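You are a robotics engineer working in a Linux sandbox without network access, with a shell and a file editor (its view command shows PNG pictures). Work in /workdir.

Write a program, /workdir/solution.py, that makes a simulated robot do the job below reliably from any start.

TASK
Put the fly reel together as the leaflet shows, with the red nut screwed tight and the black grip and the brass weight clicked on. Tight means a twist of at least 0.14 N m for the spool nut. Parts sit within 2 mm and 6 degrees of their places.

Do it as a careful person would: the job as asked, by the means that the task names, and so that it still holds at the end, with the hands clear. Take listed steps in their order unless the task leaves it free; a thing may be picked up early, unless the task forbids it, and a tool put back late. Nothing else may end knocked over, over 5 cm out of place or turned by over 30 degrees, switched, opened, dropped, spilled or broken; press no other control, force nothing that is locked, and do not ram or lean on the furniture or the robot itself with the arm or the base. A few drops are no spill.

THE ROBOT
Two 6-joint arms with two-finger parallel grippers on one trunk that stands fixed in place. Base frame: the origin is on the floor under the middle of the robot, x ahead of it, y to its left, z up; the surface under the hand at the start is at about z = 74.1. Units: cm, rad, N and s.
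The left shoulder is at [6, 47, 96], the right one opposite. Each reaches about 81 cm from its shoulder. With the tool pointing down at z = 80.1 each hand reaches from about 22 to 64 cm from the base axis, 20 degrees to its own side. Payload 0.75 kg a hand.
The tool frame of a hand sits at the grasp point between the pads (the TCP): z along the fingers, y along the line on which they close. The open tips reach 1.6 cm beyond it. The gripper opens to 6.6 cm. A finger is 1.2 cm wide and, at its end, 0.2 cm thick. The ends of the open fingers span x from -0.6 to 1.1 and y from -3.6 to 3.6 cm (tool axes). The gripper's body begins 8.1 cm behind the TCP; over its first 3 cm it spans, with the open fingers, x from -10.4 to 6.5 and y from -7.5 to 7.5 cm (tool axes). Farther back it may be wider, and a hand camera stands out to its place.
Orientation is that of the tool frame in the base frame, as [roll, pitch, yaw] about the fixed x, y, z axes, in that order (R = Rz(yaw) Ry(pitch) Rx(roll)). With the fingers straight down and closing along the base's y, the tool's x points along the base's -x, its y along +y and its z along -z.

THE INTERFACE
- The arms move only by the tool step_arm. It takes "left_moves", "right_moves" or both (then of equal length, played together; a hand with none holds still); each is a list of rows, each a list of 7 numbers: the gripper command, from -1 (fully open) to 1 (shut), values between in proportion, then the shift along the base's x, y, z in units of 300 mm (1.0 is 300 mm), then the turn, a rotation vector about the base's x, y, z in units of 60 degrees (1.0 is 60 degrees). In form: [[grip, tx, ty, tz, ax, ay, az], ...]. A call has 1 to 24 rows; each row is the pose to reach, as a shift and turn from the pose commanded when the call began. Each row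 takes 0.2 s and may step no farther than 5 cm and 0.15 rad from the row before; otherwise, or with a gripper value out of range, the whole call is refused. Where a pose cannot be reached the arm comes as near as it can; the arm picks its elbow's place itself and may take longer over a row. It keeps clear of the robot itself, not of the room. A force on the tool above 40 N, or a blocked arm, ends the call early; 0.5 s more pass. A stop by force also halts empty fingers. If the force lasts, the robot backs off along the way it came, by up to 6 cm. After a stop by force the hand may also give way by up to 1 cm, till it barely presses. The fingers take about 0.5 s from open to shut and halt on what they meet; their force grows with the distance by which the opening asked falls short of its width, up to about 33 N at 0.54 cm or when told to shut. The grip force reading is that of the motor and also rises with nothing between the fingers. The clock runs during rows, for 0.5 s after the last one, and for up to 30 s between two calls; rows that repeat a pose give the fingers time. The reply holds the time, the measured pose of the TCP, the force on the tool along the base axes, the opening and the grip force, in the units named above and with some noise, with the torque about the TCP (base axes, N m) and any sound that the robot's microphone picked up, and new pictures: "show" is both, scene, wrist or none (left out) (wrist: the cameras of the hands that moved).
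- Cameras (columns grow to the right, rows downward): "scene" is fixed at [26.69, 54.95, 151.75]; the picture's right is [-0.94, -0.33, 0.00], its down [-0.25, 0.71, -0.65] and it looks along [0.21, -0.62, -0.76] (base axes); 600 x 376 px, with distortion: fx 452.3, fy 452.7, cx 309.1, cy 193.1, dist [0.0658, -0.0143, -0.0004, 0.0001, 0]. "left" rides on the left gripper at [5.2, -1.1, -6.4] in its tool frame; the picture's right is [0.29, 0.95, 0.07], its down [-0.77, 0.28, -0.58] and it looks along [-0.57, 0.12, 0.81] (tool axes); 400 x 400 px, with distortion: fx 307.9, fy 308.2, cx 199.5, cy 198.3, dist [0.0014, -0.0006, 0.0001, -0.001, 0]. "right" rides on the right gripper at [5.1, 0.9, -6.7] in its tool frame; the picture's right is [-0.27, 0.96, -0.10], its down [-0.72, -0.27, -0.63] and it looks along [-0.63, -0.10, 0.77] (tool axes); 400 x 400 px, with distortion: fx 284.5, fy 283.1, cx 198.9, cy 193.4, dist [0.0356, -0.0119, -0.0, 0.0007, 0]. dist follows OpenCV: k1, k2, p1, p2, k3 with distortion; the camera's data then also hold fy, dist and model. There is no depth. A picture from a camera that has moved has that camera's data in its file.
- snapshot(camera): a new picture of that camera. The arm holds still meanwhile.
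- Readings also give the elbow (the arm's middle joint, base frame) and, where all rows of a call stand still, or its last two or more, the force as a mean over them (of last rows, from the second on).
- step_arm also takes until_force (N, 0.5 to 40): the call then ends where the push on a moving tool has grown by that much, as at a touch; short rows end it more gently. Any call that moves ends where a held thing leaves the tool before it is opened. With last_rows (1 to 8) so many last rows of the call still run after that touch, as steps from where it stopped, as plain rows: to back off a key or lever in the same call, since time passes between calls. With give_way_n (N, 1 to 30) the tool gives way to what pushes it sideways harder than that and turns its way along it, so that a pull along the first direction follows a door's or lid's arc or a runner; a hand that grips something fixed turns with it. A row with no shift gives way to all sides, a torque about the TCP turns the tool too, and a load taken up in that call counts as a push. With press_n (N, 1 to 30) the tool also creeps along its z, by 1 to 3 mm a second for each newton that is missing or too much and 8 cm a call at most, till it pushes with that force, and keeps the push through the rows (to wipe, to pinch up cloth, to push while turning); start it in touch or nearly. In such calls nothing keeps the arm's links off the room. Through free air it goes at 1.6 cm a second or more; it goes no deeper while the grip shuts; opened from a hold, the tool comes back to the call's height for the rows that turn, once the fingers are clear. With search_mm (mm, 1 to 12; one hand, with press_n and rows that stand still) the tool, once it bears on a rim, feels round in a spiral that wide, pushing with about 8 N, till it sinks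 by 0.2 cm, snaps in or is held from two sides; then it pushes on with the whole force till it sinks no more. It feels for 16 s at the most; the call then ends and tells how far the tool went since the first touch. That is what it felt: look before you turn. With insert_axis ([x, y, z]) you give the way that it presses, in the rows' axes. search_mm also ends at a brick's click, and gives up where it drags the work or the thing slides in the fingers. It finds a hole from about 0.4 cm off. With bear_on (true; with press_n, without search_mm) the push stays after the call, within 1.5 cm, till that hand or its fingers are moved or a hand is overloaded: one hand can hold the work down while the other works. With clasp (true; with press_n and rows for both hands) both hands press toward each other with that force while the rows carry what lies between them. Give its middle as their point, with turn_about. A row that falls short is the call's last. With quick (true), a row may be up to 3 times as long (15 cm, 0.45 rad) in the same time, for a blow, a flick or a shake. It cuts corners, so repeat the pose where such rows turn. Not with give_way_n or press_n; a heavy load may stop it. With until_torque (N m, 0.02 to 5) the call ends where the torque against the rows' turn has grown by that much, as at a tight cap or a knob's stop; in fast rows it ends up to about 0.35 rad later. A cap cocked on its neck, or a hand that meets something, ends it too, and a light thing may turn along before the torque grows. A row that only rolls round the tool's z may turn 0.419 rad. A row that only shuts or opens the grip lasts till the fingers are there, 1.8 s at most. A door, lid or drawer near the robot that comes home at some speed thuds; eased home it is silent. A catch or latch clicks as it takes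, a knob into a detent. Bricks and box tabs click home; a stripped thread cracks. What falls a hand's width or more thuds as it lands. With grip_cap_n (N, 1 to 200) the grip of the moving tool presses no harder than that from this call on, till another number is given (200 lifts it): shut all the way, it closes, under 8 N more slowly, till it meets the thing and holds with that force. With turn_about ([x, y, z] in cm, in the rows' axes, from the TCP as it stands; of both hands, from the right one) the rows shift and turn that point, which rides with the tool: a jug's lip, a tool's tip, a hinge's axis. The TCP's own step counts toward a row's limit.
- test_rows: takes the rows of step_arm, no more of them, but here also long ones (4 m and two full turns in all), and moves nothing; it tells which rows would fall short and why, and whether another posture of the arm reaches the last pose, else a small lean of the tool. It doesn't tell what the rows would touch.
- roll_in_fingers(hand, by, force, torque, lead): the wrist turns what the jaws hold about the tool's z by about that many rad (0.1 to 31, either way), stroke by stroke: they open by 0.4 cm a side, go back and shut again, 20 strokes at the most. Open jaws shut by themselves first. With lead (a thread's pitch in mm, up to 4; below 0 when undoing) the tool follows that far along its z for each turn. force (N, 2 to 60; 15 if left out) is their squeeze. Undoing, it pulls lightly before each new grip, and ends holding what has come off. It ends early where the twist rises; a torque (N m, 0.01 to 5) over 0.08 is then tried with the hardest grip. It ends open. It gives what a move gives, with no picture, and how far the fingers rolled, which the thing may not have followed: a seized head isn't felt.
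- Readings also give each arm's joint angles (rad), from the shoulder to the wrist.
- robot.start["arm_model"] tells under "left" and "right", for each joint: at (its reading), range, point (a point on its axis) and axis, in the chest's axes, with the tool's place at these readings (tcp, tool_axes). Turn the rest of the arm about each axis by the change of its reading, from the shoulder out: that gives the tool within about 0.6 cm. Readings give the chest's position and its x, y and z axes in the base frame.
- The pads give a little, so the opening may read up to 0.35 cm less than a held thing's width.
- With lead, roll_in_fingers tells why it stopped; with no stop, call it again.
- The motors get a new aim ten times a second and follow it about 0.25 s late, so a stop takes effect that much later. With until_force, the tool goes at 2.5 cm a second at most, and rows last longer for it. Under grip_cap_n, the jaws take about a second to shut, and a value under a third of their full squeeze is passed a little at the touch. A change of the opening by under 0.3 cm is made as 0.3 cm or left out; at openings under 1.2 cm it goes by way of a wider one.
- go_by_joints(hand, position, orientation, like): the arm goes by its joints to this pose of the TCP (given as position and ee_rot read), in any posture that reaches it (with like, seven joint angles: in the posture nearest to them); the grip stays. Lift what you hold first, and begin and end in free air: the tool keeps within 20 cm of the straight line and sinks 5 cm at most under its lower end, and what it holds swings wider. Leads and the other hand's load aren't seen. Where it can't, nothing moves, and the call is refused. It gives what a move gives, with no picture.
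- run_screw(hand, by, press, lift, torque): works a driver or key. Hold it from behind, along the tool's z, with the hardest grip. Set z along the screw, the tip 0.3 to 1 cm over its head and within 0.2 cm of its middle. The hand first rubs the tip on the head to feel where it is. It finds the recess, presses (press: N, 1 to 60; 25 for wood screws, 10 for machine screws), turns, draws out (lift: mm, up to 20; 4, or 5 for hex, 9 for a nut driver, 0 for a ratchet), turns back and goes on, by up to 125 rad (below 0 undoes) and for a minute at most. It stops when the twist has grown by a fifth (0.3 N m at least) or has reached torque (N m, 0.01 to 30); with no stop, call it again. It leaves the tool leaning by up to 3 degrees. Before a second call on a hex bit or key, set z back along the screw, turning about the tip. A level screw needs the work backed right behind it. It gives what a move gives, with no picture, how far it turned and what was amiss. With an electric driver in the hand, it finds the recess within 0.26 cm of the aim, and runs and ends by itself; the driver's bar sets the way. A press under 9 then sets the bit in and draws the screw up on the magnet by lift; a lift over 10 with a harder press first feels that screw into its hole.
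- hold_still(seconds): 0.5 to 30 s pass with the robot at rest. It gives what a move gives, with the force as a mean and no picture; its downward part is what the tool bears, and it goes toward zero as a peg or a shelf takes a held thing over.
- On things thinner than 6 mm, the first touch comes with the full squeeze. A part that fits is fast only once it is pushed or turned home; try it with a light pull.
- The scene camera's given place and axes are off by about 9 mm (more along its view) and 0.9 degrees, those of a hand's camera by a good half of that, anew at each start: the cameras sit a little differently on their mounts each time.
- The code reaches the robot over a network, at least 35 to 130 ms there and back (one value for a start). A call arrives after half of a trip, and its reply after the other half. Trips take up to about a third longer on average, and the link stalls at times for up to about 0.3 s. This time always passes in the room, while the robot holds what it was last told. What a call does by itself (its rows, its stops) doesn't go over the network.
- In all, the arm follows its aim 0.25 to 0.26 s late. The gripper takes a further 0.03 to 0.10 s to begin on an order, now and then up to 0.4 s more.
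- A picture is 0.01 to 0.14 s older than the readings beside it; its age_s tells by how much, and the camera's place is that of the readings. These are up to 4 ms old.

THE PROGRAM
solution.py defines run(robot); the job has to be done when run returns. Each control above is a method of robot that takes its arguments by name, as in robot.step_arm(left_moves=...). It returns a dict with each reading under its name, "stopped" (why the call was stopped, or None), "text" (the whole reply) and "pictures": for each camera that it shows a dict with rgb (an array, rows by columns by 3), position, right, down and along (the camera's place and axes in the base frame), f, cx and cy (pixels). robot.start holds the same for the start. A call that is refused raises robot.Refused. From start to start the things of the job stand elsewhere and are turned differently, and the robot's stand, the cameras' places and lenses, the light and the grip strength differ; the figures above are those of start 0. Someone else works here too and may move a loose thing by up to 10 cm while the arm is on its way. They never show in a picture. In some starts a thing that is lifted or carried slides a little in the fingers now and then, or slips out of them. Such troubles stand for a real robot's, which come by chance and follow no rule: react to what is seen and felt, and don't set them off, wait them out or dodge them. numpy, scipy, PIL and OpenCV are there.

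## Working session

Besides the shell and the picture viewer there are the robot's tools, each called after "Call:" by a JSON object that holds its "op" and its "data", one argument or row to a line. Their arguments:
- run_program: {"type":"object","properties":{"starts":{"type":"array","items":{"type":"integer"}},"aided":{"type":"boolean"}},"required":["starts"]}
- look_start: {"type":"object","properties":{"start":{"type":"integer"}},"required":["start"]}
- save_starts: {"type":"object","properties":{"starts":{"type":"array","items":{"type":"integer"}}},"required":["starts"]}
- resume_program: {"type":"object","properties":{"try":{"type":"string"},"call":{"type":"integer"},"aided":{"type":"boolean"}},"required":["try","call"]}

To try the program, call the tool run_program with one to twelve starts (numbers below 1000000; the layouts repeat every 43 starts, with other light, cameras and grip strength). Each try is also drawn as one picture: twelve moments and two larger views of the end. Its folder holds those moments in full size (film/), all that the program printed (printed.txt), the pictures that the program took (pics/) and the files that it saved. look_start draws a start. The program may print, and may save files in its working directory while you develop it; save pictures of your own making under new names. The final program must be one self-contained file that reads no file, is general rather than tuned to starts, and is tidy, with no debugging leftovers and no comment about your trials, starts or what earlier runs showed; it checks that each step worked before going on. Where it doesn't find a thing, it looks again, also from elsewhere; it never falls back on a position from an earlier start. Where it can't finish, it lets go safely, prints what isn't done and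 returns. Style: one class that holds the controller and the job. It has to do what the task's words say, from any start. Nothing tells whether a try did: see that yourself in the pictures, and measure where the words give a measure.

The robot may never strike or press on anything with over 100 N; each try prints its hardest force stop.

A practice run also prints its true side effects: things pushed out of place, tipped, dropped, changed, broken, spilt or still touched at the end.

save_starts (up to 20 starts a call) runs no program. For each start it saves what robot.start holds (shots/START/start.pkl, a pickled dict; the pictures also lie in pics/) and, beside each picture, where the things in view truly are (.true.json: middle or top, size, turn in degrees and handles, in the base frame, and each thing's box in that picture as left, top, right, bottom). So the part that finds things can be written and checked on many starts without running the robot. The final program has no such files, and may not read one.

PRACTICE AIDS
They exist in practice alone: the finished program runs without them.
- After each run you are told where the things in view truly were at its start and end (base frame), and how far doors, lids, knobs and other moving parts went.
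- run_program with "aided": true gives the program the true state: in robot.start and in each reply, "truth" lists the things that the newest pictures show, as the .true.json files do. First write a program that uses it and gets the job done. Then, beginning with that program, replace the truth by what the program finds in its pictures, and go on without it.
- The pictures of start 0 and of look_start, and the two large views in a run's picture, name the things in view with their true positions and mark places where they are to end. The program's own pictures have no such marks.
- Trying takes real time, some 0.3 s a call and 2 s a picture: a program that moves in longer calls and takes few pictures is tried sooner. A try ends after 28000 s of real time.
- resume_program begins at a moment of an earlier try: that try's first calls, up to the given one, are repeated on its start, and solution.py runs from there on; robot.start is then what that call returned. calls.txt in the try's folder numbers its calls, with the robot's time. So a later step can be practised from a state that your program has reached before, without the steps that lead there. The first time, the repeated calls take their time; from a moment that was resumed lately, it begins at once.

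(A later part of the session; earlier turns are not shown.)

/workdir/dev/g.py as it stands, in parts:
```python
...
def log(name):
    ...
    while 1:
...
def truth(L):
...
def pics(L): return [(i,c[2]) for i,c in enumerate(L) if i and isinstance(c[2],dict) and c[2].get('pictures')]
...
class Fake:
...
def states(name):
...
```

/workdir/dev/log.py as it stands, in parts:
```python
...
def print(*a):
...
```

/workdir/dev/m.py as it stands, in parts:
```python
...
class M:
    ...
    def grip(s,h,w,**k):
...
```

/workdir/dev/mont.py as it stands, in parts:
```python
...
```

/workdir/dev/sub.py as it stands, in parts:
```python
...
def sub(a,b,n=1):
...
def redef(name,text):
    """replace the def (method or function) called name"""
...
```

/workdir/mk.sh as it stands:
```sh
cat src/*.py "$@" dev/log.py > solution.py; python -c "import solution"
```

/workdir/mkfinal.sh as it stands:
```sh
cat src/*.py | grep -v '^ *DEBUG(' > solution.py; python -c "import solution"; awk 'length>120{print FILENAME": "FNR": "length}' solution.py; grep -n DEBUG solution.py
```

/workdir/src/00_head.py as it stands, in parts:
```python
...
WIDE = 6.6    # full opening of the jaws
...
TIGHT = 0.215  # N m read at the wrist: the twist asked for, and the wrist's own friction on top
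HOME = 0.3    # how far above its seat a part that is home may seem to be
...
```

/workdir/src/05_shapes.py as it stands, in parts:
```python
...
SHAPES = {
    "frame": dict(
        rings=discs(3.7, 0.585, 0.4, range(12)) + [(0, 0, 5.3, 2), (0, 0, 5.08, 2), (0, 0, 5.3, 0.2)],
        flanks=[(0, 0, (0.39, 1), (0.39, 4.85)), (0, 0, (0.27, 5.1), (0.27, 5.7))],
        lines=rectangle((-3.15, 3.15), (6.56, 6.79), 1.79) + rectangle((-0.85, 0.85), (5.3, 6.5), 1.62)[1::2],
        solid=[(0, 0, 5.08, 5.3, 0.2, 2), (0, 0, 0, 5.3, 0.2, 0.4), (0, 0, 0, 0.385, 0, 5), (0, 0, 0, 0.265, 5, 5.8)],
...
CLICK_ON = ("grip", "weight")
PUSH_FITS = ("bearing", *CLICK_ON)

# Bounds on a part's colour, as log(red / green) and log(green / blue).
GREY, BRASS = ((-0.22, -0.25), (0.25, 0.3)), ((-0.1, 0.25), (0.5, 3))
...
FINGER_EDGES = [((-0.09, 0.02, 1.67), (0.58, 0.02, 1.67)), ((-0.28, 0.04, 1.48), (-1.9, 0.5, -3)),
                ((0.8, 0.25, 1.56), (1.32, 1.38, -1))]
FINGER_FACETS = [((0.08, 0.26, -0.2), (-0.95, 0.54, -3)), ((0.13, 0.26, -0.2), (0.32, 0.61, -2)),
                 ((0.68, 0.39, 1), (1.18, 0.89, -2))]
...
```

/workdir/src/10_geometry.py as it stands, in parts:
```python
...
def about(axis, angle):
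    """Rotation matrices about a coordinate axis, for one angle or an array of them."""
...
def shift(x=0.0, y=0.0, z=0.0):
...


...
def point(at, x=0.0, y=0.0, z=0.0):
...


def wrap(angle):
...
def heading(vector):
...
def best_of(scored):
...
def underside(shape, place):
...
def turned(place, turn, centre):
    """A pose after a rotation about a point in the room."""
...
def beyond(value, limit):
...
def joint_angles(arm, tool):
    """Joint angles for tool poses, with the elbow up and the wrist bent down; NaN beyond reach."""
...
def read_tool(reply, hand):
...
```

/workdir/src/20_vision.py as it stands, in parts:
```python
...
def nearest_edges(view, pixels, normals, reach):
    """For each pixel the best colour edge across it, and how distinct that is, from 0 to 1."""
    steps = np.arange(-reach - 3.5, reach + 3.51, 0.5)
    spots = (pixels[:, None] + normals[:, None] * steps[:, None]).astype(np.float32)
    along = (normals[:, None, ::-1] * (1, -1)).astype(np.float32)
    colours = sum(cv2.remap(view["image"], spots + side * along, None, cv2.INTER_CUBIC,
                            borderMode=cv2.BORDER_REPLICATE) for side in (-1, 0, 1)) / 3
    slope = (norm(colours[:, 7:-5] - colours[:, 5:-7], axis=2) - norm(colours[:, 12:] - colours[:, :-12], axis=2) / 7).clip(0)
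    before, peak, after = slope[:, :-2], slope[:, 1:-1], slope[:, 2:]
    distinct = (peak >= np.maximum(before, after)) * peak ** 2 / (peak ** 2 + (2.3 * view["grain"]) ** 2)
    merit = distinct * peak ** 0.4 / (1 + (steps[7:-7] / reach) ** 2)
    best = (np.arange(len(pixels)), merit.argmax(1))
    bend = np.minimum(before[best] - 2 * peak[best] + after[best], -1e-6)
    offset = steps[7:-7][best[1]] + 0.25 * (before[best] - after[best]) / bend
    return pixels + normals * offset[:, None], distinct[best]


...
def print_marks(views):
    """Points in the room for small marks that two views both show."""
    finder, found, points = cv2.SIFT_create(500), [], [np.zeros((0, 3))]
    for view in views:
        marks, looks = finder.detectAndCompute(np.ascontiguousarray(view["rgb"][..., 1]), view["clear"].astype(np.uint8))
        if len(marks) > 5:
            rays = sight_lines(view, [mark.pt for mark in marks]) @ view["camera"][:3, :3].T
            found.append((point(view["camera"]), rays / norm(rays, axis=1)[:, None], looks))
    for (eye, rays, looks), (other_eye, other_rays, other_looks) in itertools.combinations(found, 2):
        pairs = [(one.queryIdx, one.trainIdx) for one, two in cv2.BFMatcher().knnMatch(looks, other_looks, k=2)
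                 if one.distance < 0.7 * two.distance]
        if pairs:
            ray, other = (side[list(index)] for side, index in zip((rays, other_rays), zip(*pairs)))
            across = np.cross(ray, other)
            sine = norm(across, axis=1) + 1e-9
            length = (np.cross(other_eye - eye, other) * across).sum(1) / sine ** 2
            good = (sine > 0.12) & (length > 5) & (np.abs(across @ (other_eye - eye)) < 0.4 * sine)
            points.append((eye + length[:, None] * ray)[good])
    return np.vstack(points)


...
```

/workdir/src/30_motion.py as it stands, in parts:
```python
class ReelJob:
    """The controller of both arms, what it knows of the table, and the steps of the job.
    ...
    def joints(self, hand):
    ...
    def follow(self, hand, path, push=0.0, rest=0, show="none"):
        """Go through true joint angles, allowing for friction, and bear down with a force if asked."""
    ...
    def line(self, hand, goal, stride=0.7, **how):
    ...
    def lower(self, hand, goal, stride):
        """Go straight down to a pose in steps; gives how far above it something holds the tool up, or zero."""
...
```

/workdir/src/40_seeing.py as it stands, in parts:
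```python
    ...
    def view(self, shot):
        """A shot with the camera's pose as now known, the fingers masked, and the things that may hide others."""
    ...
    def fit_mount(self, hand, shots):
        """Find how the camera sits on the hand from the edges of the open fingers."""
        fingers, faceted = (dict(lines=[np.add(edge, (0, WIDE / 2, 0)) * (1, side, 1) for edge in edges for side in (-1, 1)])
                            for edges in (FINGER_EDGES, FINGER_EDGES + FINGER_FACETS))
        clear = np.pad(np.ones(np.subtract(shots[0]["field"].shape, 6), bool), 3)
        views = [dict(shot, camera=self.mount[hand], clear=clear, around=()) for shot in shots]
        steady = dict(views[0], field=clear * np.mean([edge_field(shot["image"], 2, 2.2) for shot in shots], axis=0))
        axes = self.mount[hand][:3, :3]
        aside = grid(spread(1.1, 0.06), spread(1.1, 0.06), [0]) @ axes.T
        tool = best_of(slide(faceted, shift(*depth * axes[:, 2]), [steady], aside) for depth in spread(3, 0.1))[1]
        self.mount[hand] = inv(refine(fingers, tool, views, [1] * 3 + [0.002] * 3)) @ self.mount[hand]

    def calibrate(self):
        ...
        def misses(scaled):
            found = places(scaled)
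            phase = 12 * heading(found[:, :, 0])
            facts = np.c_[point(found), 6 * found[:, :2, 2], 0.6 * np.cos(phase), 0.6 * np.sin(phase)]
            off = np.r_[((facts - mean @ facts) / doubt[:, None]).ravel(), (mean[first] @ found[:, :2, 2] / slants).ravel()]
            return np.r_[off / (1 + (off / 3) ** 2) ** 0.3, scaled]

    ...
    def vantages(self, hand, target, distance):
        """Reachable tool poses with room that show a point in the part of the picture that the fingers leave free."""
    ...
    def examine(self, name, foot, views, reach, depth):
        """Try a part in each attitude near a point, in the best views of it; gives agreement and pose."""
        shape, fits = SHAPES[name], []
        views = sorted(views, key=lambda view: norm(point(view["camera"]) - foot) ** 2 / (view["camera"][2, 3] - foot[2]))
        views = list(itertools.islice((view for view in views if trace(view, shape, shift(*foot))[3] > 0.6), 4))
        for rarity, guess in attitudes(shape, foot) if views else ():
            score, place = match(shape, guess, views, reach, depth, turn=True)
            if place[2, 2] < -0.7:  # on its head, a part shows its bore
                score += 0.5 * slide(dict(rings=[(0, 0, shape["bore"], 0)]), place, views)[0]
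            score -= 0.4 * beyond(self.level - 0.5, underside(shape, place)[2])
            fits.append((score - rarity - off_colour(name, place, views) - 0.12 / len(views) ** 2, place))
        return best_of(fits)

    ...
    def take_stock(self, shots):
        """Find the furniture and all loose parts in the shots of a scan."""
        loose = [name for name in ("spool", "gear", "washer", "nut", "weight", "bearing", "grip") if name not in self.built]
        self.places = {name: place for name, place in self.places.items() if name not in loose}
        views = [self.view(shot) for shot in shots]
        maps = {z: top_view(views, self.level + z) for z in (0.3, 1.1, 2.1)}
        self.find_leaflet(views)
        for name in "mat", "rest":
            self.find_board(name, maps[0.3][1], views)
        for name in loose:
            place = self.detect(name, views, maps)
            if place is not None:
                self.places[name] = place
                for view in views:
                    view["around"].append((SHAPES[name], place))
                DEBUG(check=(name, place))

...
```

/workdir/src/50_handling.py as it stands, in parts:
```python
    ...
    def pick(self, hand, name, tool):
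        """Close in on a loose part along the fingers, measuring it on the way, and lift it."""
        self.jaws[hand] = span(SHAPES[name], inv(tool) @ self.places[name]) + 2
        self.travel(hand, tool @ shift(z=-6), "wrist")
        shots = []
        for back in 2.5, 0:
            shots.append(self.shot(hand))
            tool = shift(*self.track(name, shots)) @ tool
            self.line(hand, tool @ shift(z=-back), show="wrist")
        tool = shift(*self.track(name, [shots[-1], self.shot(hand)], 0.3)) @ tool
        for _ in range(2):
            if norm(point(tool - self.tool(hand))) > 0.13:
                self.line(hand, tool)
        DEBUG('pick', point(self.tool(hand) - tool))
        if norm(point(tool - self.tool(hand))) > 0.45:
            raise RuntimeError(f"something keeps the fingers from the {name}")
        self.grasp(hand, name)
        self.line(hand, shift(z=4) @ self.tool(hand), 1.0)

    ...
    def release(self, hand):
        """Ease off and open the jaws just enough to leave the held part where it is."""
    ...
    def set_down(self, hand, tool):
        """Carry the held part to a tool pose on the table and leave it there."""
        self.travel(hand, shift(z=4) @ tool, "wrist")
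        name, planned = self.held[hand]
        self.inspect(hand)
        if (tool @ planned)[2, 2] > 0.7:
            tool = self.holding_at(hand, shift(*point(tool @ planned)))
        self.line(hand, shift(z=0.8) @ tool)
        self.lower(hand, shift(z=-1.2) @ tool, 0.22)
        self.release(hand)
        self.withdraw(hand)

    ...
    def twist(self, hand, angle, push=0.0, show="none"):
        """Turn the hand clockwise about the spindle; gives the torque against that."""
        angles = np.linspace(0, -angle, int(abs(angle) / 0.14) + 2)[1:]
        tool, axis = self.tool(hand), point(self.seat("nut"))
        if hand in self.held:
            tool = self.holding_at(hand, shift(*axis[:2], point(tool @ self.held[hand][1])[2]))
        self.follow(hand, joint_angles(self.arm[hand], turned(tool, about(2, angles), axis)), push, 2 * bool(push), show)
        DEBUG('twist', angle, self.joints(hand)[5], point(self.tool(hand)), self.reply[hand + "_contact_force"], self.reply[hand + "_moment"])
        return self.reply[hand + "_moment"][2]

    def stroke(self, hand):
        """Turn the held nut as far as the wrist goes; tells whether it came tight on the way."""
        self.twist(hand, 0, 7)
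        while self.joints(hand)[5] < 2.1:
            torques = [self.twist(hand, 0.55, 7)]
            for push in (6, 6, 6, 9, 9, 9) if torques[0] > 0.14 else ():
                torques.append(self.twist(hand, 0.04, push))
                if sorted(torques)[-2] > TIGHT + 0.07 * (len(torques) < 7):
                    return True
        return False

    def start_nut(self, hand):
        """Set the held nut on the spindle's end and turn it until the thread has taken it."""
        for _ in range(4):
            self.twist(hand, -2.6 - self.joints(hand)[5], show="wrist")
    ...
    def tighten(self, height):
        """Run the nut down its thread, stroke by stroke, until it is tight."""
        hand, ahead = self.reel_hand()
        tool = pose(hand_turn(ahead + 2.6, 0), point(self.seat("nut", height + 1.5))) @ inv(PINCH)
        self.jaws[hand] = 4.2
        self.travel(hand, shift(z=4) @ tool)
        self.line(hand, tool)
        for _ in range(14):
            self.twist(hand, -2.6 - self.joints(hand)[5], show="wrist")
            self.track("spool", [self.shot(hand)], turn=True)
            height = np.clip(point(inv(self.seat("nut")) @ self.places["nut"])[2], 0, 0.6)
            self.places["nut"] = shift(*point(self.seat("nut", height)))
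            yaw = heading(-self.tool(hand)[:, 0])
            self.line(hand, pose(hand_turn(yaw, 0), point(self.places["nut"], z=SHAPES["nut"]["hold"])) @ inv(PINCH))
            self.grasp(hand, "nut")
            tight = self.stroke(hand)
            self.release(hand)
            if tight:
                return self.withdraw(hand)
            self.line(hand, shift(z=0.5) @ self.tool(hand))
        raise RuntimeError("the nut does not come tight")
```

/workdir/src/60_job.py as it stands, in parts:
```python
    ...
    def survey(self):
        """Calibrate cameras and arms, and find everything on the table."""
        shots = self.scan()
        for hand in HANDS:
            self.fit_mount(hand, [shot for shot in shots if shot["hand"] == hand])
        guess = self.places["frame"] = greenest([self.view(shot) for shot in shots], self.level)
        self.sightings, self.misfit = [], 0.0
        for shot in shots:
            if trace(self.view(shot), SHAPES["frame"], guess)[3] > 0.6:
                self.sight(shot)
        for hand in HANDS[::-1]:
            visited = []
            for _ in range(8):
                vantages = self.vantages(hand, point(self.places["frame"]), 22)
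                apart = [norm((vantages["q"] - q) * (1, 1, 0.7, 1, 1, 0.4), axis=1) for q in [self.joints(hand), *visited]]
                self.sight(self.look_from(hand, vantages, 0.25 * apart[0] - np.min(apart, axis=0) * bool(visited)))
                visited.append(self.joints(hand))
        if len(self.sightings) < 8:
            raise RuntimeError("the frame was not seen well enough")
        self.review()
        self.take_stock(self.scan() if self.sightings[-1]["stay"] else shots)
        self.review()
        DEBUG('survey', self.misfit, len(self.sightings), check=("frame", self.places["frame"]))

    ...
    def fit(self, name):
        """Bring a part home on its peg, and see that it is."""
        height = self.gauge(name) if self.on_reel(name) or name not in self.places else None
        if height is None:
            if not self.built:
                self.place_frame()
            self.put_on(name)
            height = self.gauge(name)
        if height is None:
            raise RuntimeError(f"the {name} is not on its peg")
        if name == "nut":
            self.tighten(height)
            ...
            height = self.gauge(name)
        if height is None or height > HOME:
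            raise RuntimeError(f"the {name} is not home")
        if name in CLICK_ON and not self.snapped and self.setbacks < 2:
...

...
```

```bash
cd /workdir && for r in 028_start12 028_start15 029_start21 029_start18; do echo $r; awk '/===== nut/,/===== grip/' runs/$r/debug.txt | grep -E 'twist|track spool|gauge' | tail -17 | cut -c1-150; done
```

```text
028_start12
375 twist 0.55 1.18 [40.08 -7.14 81.36] [ 5.5  4.  13.4] [-0.22  0.22  0.08]
376 twist 0.55 1.72 [40.03 -7.24 81.14] [ 6.5  6.6 15.8] [-0.36  0.3   0.17]
377 twist 0.04 1.75 [40.02 -7.24 81.14] [ 5.4  4.1 17.2] [-0.39  0.35  0.14]
378 twist 0.04 1.78 [40.02 -7.23 81.14] [ 4.8  3.8 16.6] [-0.25  0.27  0.15]
379 twist 0.04 1.82 [40.02 -7.23 81.14] [ 4.6  4.2 17.2] [-0.45  0.36  0.18]
380 twist 0.04 1.84 [40.02 -7.23 81.14] [ 1.2  1.3 17.8] [-0.21  0.13  0.16]
381 twist 0.04 1.87 [40.01 -7.23 81.13] [ 4.3  2.7 17.1] [-0.19  0.12  0.15]
382 twist 0.04 1.90 [40.01 -7.23 81.13] [ 3.8  3.6 19.3] [-0.27  0.24  0.2 ]
383 twist 0.55 2.44 [39.85 -7.28 81.11] [ 4.2  4.2 16.7] [-0.22  0.48  0.17]
384 twist 0.04 2.47 [39.85 -7.27 81.12] [-1.4 -3.  16.6] [-0.15  0.01  0.19]
385 twist 0.04 2.50 [39.85 -7.26 81.11] [ 5.5  4.1 17.4] [-0.4   0.44  0.2 ]
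386 twist 0.04 2.53 [39.83 -7.27 81.12] [-7.6 -9.4 11.2] [ 0.14 -0.11  0.17]
387 twist 0.04 2.55 [39.83 -7.26 81.12] [ 3.   2.8 14.7] [-0.29  0.35  0.23]
388 twist 0.04 2.58 [39.82 -7.25 81.12] [ 4.3  2.  17.8] [-0.34  0.35  0.23]
389 twist 0.04 2.60 [39.82 -7.25 81.12] [ 3.7  2.9 17.4] [-0.32  0.33  0.21]
395 track spool 0.83 [0.93 0.83 0.94] [ 0.19  0.05 -0.04] | TRUE spool [-0.1   0.19 -0.03] tilt 0/0 dyaw 1
395 gauge nut 0.53 [0.07 0.   0.12] [0.27 0.49] [0.56 0.55 0.51] | TRUE nut [-0.15  0.22 -0.07] tilt 1/0
028_start15
425 twist 0.55 2.27 [36.59  5.53 81.89] [ 1.9 -1.9 14.1] [ 0.   -0.12  0.07]
430 twist -4.88 -2.59 [36.72  5.45 82.65] [ 1.3 -3.  -0.5] [0.11 0.18 0.02]
430 track spool 0.83 [0.69] [0.03 0.   0.01] | TRUE spool [ 0.05 -0.39 -0.19] tilt 0/0 dyaw 0
433 twist 0 -2.59 [36.74  5.74 82.01] [-2.9  4.   8.4] [-0.07 -0.3  -0.02]
434 twist 0.55 -2.04 [36.85  5.72 81.99] [-1.2  1.1  9. ] [ 0.02 -0.05  0.04]
435 twist 0.55 -1.49 [36.9   5.64 81.97] [-3.   3.   8.1] [0.09 0.04 0.05]
436 twist 0.55 -0.95 [36.93  5.54 81.97] [-2.9  5.7  8.5] [-0.05  0.11  0.09]
437 twist 0.55 -0.41 [36.91  5.45 81.94] [-1.9  4.1  8.5] [0.07 0.26 0.12]
438 twist 0.55 0.13 [36.83  5.36 81.94] [ 0.1  1.2 10.7] [0.16 0.35 0.16]
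439 twist 0.04 0.16 [36.83  5.36 81.94] [-5.3  6.4 12.1] [0.25 0.3  0.19]
440 twist 0.04 0.19 [36.82  5.35 81.94] [-4.5  6.6 12.3] [0.23 0.28 0.16]
441 twist 0.04 0.22 [36.82  5.34 81.94] [-5.3  6.7 11. ] [0.13 0.22 0.18]
442 twist 0.04 0.25 [36.82  5.34 81.94] [-6.8 11.5 12.7] [-0.19 -0.01  0.22]
443 twist 0.04 0.27 [36.82  5.33 81.94] [-7.9 10.6 11.9] [-0.19  0.03  0.21]
444 twist 0.04 0.30 [36.81  5.34 81.94] [-3.1  7.3 13.6] [-0.12  0.12  0.24]
450 track spool 0.88 [0.93 0.9  0.87] [-0.06  0.13 -0.01] | TRUE spool [-0.   -0.36 -0.21] tilt 0/0 dyaw -1
450 gauge nut 0.54 [-0.02  0.    0.02] [ 0.21 -0.36] [0.5  0.59 0.65] | TRUE nut [ 0.01 -0.35 -0.25] tilt 0/0
029_start21
412 twist 0.55 2.52 [ 43.57 -13.43  81.3 ] [-0.5 -0.5 15.1] [ 0.07 -0.14  0.13]
417 twist -5.12 -2.59 [ 43.14 -13.34  81.07] [ 8.   7.3 -4. ] [-0.11  0.09  0.01]
417 track spool 0.82 [0.6] [ 0.02 -0.01 -0.02] | TRUE spool [-0.2   0.24 -0.21] tilt 0/0 dyaw 1
420 twist 0 -2.59 [ 43.4  -13.13  81.57] [-1.2 -2.2 10.5] [-0.35  0.14 -0.02]
421 twist 0.55 -2.04 [ 43.37 -13.    81.54] [-4.  -4.1 10. ] [-0.22  0.13  0.06]
422 twist 0.55 -1.50 [ 43.44 -12.9   81.55] [-5.  -4.  10.1] [-0.26  0.26  0.06]
423 twist 0.55 -0.95 [ 43.59 -12.85  81.53] [-3.5 -1.9  8.6] [-0.04  0.13  0.05]
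424 twist 0.55 -0.40 [ 43.71 -12.89  81.52] [-3.9 -3.6 10.7] [-0.04  0.13  0.06]
425 twist 0.55 0.14 [ 43.79 -13.01  81.49] [-7.5 -7.7 10.4] [ 0.23 -0.11  0.16]
426 twist 0.04 0.17 [ 43.79 -13.01  81.48] [ 1.1 -0.5  9.7] [-0.21  0.08  0.21]
427 twist 0.04 0.19 [ 43.79 -13.02  81.46] [ 0.8 -0.3  9.1] [-0.2   0.12  0.21]
428 twist 0.04 0.22 [ 43.79 -13.02  81.45] [-8.4 -8.4  9.6] [ 0.01 -0.12  0.23]
429 twist 0.04 0.25 [ 43.79 -13.02  81.43] [-3.1 -3.8 11.4] [-0.01  0.15  0.2 ]
430 twist 0.04 0.28 [ 43.79 -13.03  81.42] [-3.2 -2.9 12.6] [-0.11  0.23  0.21]
431 twist 0.04 0.31 [ 43.8  -13.03  81.42] [-3.3 -3.4 12.4] [-0.1   0.25  0.22]
437 track spool 0.84 [0.93 0.93 0.91] [-0.11 -0.12  0.02] | TRUE spool [-0.22  0.23 -0.18] tilt 0/0 dyaw 0
437 gauge nut 0.54 [ 0.05 -0.02 -0.02] [ 0.33 -0.16] [0.49 0.56 0.65] | TRUE nut [-0.14  0.27 -0.26] tilt 0/0
029_start18
402 twist 0.55 -0.41 [38.77 -8.17 80.72] [-1.2 -0.9  9.7] [-0.15  0.23  0.06]
403 twist 0.55 0.14 [38.82 -8.23 80.74] [-3.7 -4.6  9.2] [ 0.03  0.17 -0.01]
404 twist 0.55 0.69 [38.88 -8.28 80.71] [-0.7 -2.2 10.7] [ 0.28 -0.06  0.05]
405 twist 0.55 1.23 [38.89 -8.36 80.69] [ 5.9  7.6 17.5] [-0.41  0.24  0.09]
406 twist 0.55 1.77 [38.83 -8.47 80.67] [ 6.6  7.3 15.8] [-0.41  0.23  0.09]
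407 twist 0.55 2.33 [38.76 -8.47 80.66] [ 6.7  7.  17.4] [-0.34  0.38  0.01]
412 twist -4.93 -2.59 [38.5  -8.35 81.16] [ 4.5  7.  -1.8] [-0.15  0.05  0.02]
412 track spool 0.81 [0.71] [-0.05 -0.02 -0.01] | TRUE spool [-0.19 -0.17 -0.04] tilt 0/0 dyaw -0
415 twist 0 -2.59 [38.31 -8.55 80.59] [ 8.3  8.4 11.5] [-0.46  0.09  0.02]
416 twist 0.55 -2.04 [38.28 -8.36 80.58] [-5.5 -7.   7.8] [ 0.2  -0.28  0.11]
417 twist 0.55 -1.48 [38.37 -8.15 80.57] [-5.  -7.6  8.7] [ 0.12 -0.01  0.06]
418 twist 0.55 -0.93 [38.56 -8.04 80.55] [1.8 1.4 9.5] [-0.12  0.29  0.04]
419 twist 0.55 -0.38 [38.81 -8.11 80.55] [-2.4 -4.1  8.2] [0.05 0.14 0.02]
420 twist 0.55 0.15 [39.01 -8.23 80.5 ] [-5.6 -6.7  8.1] [ 0.34 -0.15  0.3 ]
421 twist 0.04 0.17 [39.01 -8.24 80.5 ] [-3.8 -5.5  9.1] [-0.09 -0.04  0.35]
427 track spool 0.86 [0.93 0.91 0.93] [-0.09 -0.17  0.03] | TRUE spool [-0.17 -0.13 -0.01] tilt 0/0 dyaw -0
427 gauge nut 0.56 [-0.    0.02  0.02] [-0.68  0.09] [0.52 0.61 0.63] | TRUE nut [-0.16 -0.13  0.05] tilt 1/0
```

```bash
cd /workdir/dev && cat > n1.py <<'EOF'
from g import *
for d in sorted(sum([glob.glob('/workdir/runs/%s*/states.pkl'%p) for p in sys.argv[1:]],[])):
    R=d.split('/')[-2];L=log(R)
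    N=[i for i,c in enumerate(L) if 'stroke' in c[3]]
    if len(N)<20:continue
    b=N[-1];a=b
    while a-1 in N:a-=1
    h=[k for k in L[b][1] if k.endswith('moves')][0][:-6]
    T0=truth(L[:a]);T1=truth(L[:b+8])
    M=np.array([L[i][2][h+'_moment'][2] for i in range(a+1,b+1)]);q=np.array([L[i][2][h+'_joint angles'][6] for i in range(a,b+1)])
    F=np.array([L[i][2][h+'_contact_force'][2] for i in range(a+1,b+1)])
    k=np.argmax(M>.14)
    slip=np.degrees(wrap(np.radians(T1['nut']['yaw']-T0['nut']['yaw'])+(q[-1]-q[0])))
    print(R[:3],R[9:].ljust(2),'grip %.0f'%L[b][2][h+'_gripper_force'],'frame dyaw %3d'%(T1['frame']['yaw']-T0['frame']['yaw']),'nut lag %4.0f'%slip,'deg since rise %3.0f'%np.degrees(q[-1]-q[k]),'Fz %.0f'%F[k:].mean(),M[max(k-2,0):])
EOF
python n1.py 028 029
```

```text
028 11 grip 33 frame dyaw  -4 nut lag -138 deg since rise -73 Fz 13 [0.07 0.1  0.21 0.18 0.17 0.1  0.13 0.15 0.13 0.3  0.35]
028 12 grip 26 frame dyaw  -1 nut lag    7 deg since rise  82 Fz 17 [0.08 0.08 0.17 0.14 0.15 0.18 0.16 0.15 0.2  0.17 0.19 0.2  0.17 0.23 0.23 0.21]
028 13 grip 31 frame dyaw  -1 nut lag   25 deg since rise  39 Fz 13 [0.05 0.14 0.27 0.22 0.24 0.21 0.29 0.21 0.3 ]
028 15 grip 33 frame dyaw   0 nut lag   29 deg since rise -40 Fz 12 [0.09 0.12 0.16 0.19 0.16 0.18 0.22 0.21 0.24]
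028 17 grip 30 frame dyaw -13 nut lag   36 deg since rise  70 Fz 11 [0.03 0.09 0.19 0.2  0.17 0.2  0.17 0.16 0.24 0.32 0.4 ]
028 32 grip 30 frame dyaw   0 nut lag    6 deg since rise  33 Fz 14 [0.11 0.02 0.23 0.29 0.33]
028 38 grip 23 frame dyaw  -1 nut lag   28 deg since rise  41 Fz 11 [0.06 0.11 0.25 0.21 0.21 0.18 0.27 0.25 0.2 ]
028 4  grip 31 frame dyaw  -2 nut lag    9 deg since rise  31 Fz 15 [-0.01  0.04  0.29  0.36]
028 6  grip 33 frame dyaw  -1 nut lag   -1 deg since rise  34 Fz 14 [0.09 0.09 0.23 0.29 0.28 0.29]
028 8  grip 28 frame dyaw   0 nut lag    5 deg since rise  31 Fz 13 [0.14 0.13 0.35 0.31]
028 9  grip 25 frame dyaw  -1 nut lag -144 deg since rise -41 Fz 14 [0.08 0.07 0.19 0.19 0.24 0.23 0.28 0.27 0.29]
029 16 grip 27 frame dyaw  -2 nut lag  -79 deg since rise -78 Fz 12 [0.14 0.1  0.19 0.17 0.21 0.16 0.22 0.2  0.21 0.24 0.26 0.27 0.24 0.32 0.32]
029 18 grip 33 frame dyaw  -1 nut lag    1 deg since rise  31 Fz 9 [0.04 0.02 0.3  0.35]
029 19 grip 29 frame dyaw  -2 nut lag  -29 deg since rise -41 Fz 12 [0.09 0.04 0.22 0.2  0.2  0.21 0.17 0.25 0.28]
029 20 grip 28 frame dyaw  -2 nut lag   14 deg since rise  36 Fz 14 [0.07 0.04 0.25 0.25 0.23 0.3  0.42]
029 21 grip 33 frame dyaw  -1 nut lag   10 deg since rise  41 Fz 11 [0.05 0.06 0.16 0.21 0.21 0.23 0.2  0.21 0.22]
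029 23 grip 33 frame dyaw  -4 nut lag    3 deg since rise  30 Fz 11 [0.08 0.12 0.41 0.46]
029 24 grip 33 frame dyaw   0 nut lag  -66 deg since rise -30 Fz 13 [0.03 0.08 0.45 0.39]
029 26 grip 25 frame dyaw  -9 nut lag   23 deg since rise  73 Fz 12 [0.01 0.02 0.2  0.18 0.19 0.11 0.07 0.16 0.06 0.37 0.37]
029 27 grip 33 frame dyaw  -1 nut lag   -7 deg since rise -31 Fz 13 [0.08 0.1  0.29 0.37]
029 29 grip 33 frame dyaw  -1 nut lag    1 deg since rise  33 Fz 10 [0.06 0.13 0.25 0.34 0.32]
```

```bash
cd /workdir/dev && cat > n2.py <<'EOF'
from g import *
import re
for d in sorted(sum([glob.glob('/workdir/runs/%s*/states.pkl'%p) for p in sys.argv[1:]],[])):
    R=d.split('/')[-2];L=log(R);j=ReelJob(Fake(L))
    N=[i for i,c in enumerate(L) if 'stroke' in c[3]]
    if len(N)<20:continue
    tot=0;out=[]
    for b in [n for n in N if n+1 not in N]:
        a=b
        while a-1 in N:a-=1
        h=[k for k in L[b][1] if k.endswith('moves')][0][:-6]
        y=np.unwrap([heading(read_tool(L[i][2],h)[:,0]) for i in range(a,b+1)]);tot+=y[0]-y[-1]
        nx=[p for p,_ in pics(L) if p>b][0]
        T0=truth(L[:a]);T1=truth(L[:nx+1])
        out.append('%.1f(%d)'%(T1['nut']['centre'][2]-T1['frame']['centre'][2],np.degrees(wrap(np.radians(T1['nut']['yaw']-T0['nut']['yaw'])+y[0]-y[-1]))))
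    g=[l for l in open(d.replace('states.pkl','debug.txt')) if 'gauge nut' in l][-1]
    print(R[:3],R[9:].ljust(2),h[0],'total %.1f'%tot,g.split('[')[1].split(']')[0].split()[2],' '.join(out))
print(T1['nut'])
EOF
python n2.py 028 029
```

```text
028 11 l total 39.0 0.03 3.4(3) 3.3(-4) 3.2(0) 3.1(9) 3.1(12) 3.0(2) 2.9(19) 2.8(24)
028 12 r total 29.9 0.12 3.4(0) 3.3(17) 3.2(9) 3.2(0) 3.1(12) 3.0(7)
028 13 r total 39.0 0.01 3.3(-10) 3.3(11) 3.2(11) 3.1(12) 3.0(11) 3.0(13) 2.9(0) 2.8(25)
028 15 l total 37.5 0.02 3.3(0) 3.3(0) 3.2(1) 3.1(0) 3.0(0) 2.9(0) 2.9(0) 2.8(0)
028 17 r total 39.1 0.02 3.3(-3) 3.2(13) 3.2(-10) 3.1(21) 3.0(-11) 2.9(7) 2.8(8) 2.8(36)
028 32 r total 37.8 0.03 3.3(0) 3.2(3) 3.2(-11) 3.1(0) 3.0(8) 2.9(1) 2.9(2) 2.8(6)
028 38 r total 39.7 0.01 3.3(0) 3.2(7) 3.2(19) 3.1(11) 3.0(12) 2.9(12) 2.9(14) 2.8(27)
028 4  r total 38.5 0.01 3.4(0) 3.3(6) 3.2(11) 3.1(2) 3.0(0) 3.0(0) 2.9(11) 2.8(9)
028 6  r total 37.7 -0.03 3.3(0) 3.2(2) 3.2(0) 3.1(0) 3.0(0) 2.9(1) 2.8(2) 2.8(0)
028 8  r total 38.0 0.03 3.3(0) 3.3(0) 3.2(0) 3.1(0) 3.0(0) 2.9(0) 2.9(3) 2.8(5)
028 9  l total 39.0 0.02 3.4(0) 3.3(0) 3.2(5) 3.2(9) 3.1(13) 3.0(18) 2.9(5) 2.9(16)
029 16 l total 39.2 0.01 3.3(0) 3.3(0) 3.2(21) 3.1(21) 3.0(-10) 2.9(18) 2.9(0) 2.8(27)
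029 18 r total 37.8 0.02 3.4(0) 3.3(0) 3.2(0) 3.1(0) 3.1(0) 3.0(1) 2.9(0) 2.8(1)
029 19 l total 37.9 0. 3.3(5) 3.3(0) 3.2(0) 3.1(0) 3.0(0) 2.9(5) 2.9(-1) 2.8(5)
029 20 r total 39.4 0. 3.4(14) 3.3(8) 3.3(14) 3.2(5) 3.1(16) 3.0(11) 3.0(11) 2.9(13)
029 21 r total 37.9 -0.02 3.4(0) 3.3(2) 3.2(0) 3.1(0) 3.1(6) 3.0(0) 2.9(0) 2.9(10)
029 23 r total 38.0 -0.01 3.3(0) 3.2(0) 3.2(0) 3.1(0) 3.0(0) 2.9(0) 2.8(0) 2.8(4)
029 24 l total 38.4 0.02 3.3(-11) 3.3(2) 3.2(5) 3.1(-4) 3.0(0) 2.9(6) 2.9(16) 2.8(12)
029 26 r total 38.5 0. 3.3(13) 3.2(1) 3.2(1) 3.1(-6) 3.0(0) 2.9(5) 2.9(6) 2.8(23)
029 27 l total 37.9 -0.01 3.3(0) 3.3(0) 3.2(0) 3.2(0) 3.1(0) 3.0(0) 2.9(0) 2.9(7)
029 29 r total 37.7 0.04 3.4(0) 3.3(0) 3.2(1) 3.1(0) 3.0(0) 3.0(0) 2.9(1) 2.8(1)
{'name': 'spool nut', 'centre': [37.4, -7.0, 80.4], 'size': [2.7, 2.7, 1.4], 'yaw': 143.0, 'tilt': 0, 'foot_top_z': [79.7, 81.1]}
```

```bash
cd /workdir && cp -r src old/src_ctx8 && cd dev && cat > e.py <<'EOF'
from sub import *
redef('stroke','''
    def stroke(self, hand):
        """Turn the held nut as far as the wrist goes; gives the number of steps after which it stuck fast, or zero."""
        self.twist(hand, 0, 7)
        for step in range(1, 12):
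            torques = [self.twist(hand, 0.55 if step > 1 else 0.3, 7)]
            for push in (6, 6, 6, 9, 9, 9) if torques[0] > 0.14 else ():
                torques.append(self.twist(hand, 0.04, push))
                if sorted(torques)[-2] > TIGHT + 0.07 * (len(torques) < 7):
                    return step
            if self.joints(hand)[5] > 2.1:
                break
        return 0
''')
sub('''        """Run the nut down its thread, stroke by stroke, until it is tight."""
''','''        """Run the nut down its thread, stroke by stroke, until it is tight.

        A side load can make it bind on the way, so it counts as tight only if it sticks fast in a fresh grip, too.
        """
''')
sub('''        self.line(hand, tool)
        for _ in range(14):
''','''        self.line(hand, tool)
        stuck = [0]
        for _ in range(15):
''')
sub('''            tight = self.stroke(hand)
            self.release(hand)
            if tight:
''','''            stuck.append(self.stroke(hand))
            self.release(hand)
            if stuck[-2] and stuck[-1] == 1:
''')
sub('''        self.lower(hand, shift(z=-1.2) @ tool, 0.22)
''','''        for _ in range(2):  # a touch that comes early may be the joints' friction
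            if self.lower(hand, shift(z=-1.2) @ tool, 0.22) < 1.4:
                break
''')
sub('''            views = [self.view(shot) for shot in shots]
            score, place = self.examine(name, underside(shape, known), views, 1.2, 0.5)
''','''            views, (x, y, z) = [self.view(shot) for shot in shots], underside(shape, known)
            score, place = best_of(self.examine(name, np.array([x, y, height]), views, 1.2, 0.5)
                                   for height in np.linspace(z, self.level, int(abs(z - self.level) + 1.6)))
''')
sub('''        if height is None or height > HOME:
''','''        if height is None or height > (0.08 + 0.04 * self.setbacks if name == "nut" else HOME):
''')
EOF
python e.py && cd .. && sh mkfinal.sh
```

```text
solution.py: 445: 126
solution.py: 545: 121
solution.py: 836: 125
solution.py: 866: 124
solution.py: 980: 122
solution.py: 1022: 124
solution.py: 1418: 121
solution.py: 1488: 123
```

```bash
cd /workdir/dev && cat > e.py <<'EOF'
from sub import *
sub('if stuck[-2] and stuck[-1] == 1:','if stuck[-2] and stuck[-1] in (1, 2):')
sub('''    slope = (norm(colours[:, 7:-5] - colours[:, 5:-7], axis=2) - norm(colours[:, 12:] - colours[:, :-12], axis=2) / 7).clip(0)
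''','''    shading = norm(colours[:, 12:] - colours[:, :-12], axis=2) / 7
    slope = beyond(norm(colours[:, 7:-5] - colours[:, 5:-7], axis=2), shading)
''')
sub('''        marks, looks = finder.detectAndCompute(np.ascontiguousarray(view["rgb"][..., 1]), view["clear"].astype(np.uint8))
''','''        marks, looks = finder.detectAndCompute(view["rgb"][..., 1].copy(), view["clear"].astype(np.uint8))
''')
sub('''        fingers, faceted = (dict(lines=[np.add(edge, (0, WIDE / 2, 0)) * (1, side, 1) for edge in edges for side in (-1, 1)])
                            for edges in (FINGER_EDGES, FINGER_EDGES + FINGER_FACETS))
''','''        def both_fingers(edges):
            return dict(lines=[np.add(edge, (0, WIDE / 2, 0)) * (1, side, 1) for edge in edges for side in (-1, 1)])

        fingers, faceted = both_fingers(FINGER_EDGES), both_fingers(FINGER_EDGES + FINGER_FACETS)
''')
sub('''            off = np.r_[((facts - mean @ facts) / doubt[:, None]).ravel(), (mean[first] @ found[:, :2, 2] / slants).ravel()]
''','''            off = np.append((facts - mean @ facts) / doubt[:, None], mean[first] @ found[:, :2, 2] / slants)
''')
sub('''        shape, fits = SHAPES[name], []
        views = sorted(views, key=lambda view: norm(point(view["camera"]) - foot) ** 2 / (view["camera"][2, 3] - foot[2]))
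''','''        def poorness(view):
            ray = point(view["camera"]) - foot
            return ray @ ray / ray[2]

        shape, fits, views = SHAPES[name], [], sorted(views, key=poorness)
''')
sub('''        loose = [name for name in ("spool", "gear", "washer", "nut", "weight", "bearing", "grip") if name not in self.built]
''','''        loose = [name for name in PLAINEST_FIRST if name not in self.built]
''')
sub('''PUSH_FITS = ("bearing", *CLICK_ON)
''','''PUSH_FITS = ("bearing", *CLICK_ON)
PLAINEST_FIRST = ("spool", "gear", "washer", "nut", "weight", "bearing", "grip")  # the order in which they are sought
''')
sub('''        self.follow(hand, joint_angles(self.arm[hand], turned(tool, about(2, angles), axis)), push, 2 * bool(push), show)
''','''        path = joint_angles(self.arm[hand], turned(tool, about(2, angles), axis))
        self.follow(hand, path, push, 2 * bool(push), show)
''')
sub('''                apart = [norm((vantages["q"] - q) * (1, 1, 0.7, 1, 1, 0.4), axis=1) for q in [self.joints(hand), *visited]]
''','''                apart = [norm((vantages["q"] - q) * (1, 1, 0.7, 1, 1, 0.4), axis=1)
                         for q in [self.joints(hand), *visited]]
''')
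EOF
python e.py && cd .. && sh mkfinal.sh && sh mk.sh && df -h . | tail -1 && du -sh runs
```

```text
(no output)
```

```bash
cd /workdir && sh mk.sh; df -h . | tail -1 ; du -sh runs; tail -3 solution.py | cut -c1-100
```

```text
/dev/vda        252G  8.3G   73G  11% /
6.6G	runs
GO = [ReelJob.run]
def run(robot):
    t = time.process_time(); tap = TAP[0] = Tap(robot); tap.job = ReelJob(tap); GO[0](tap.job); prin
```

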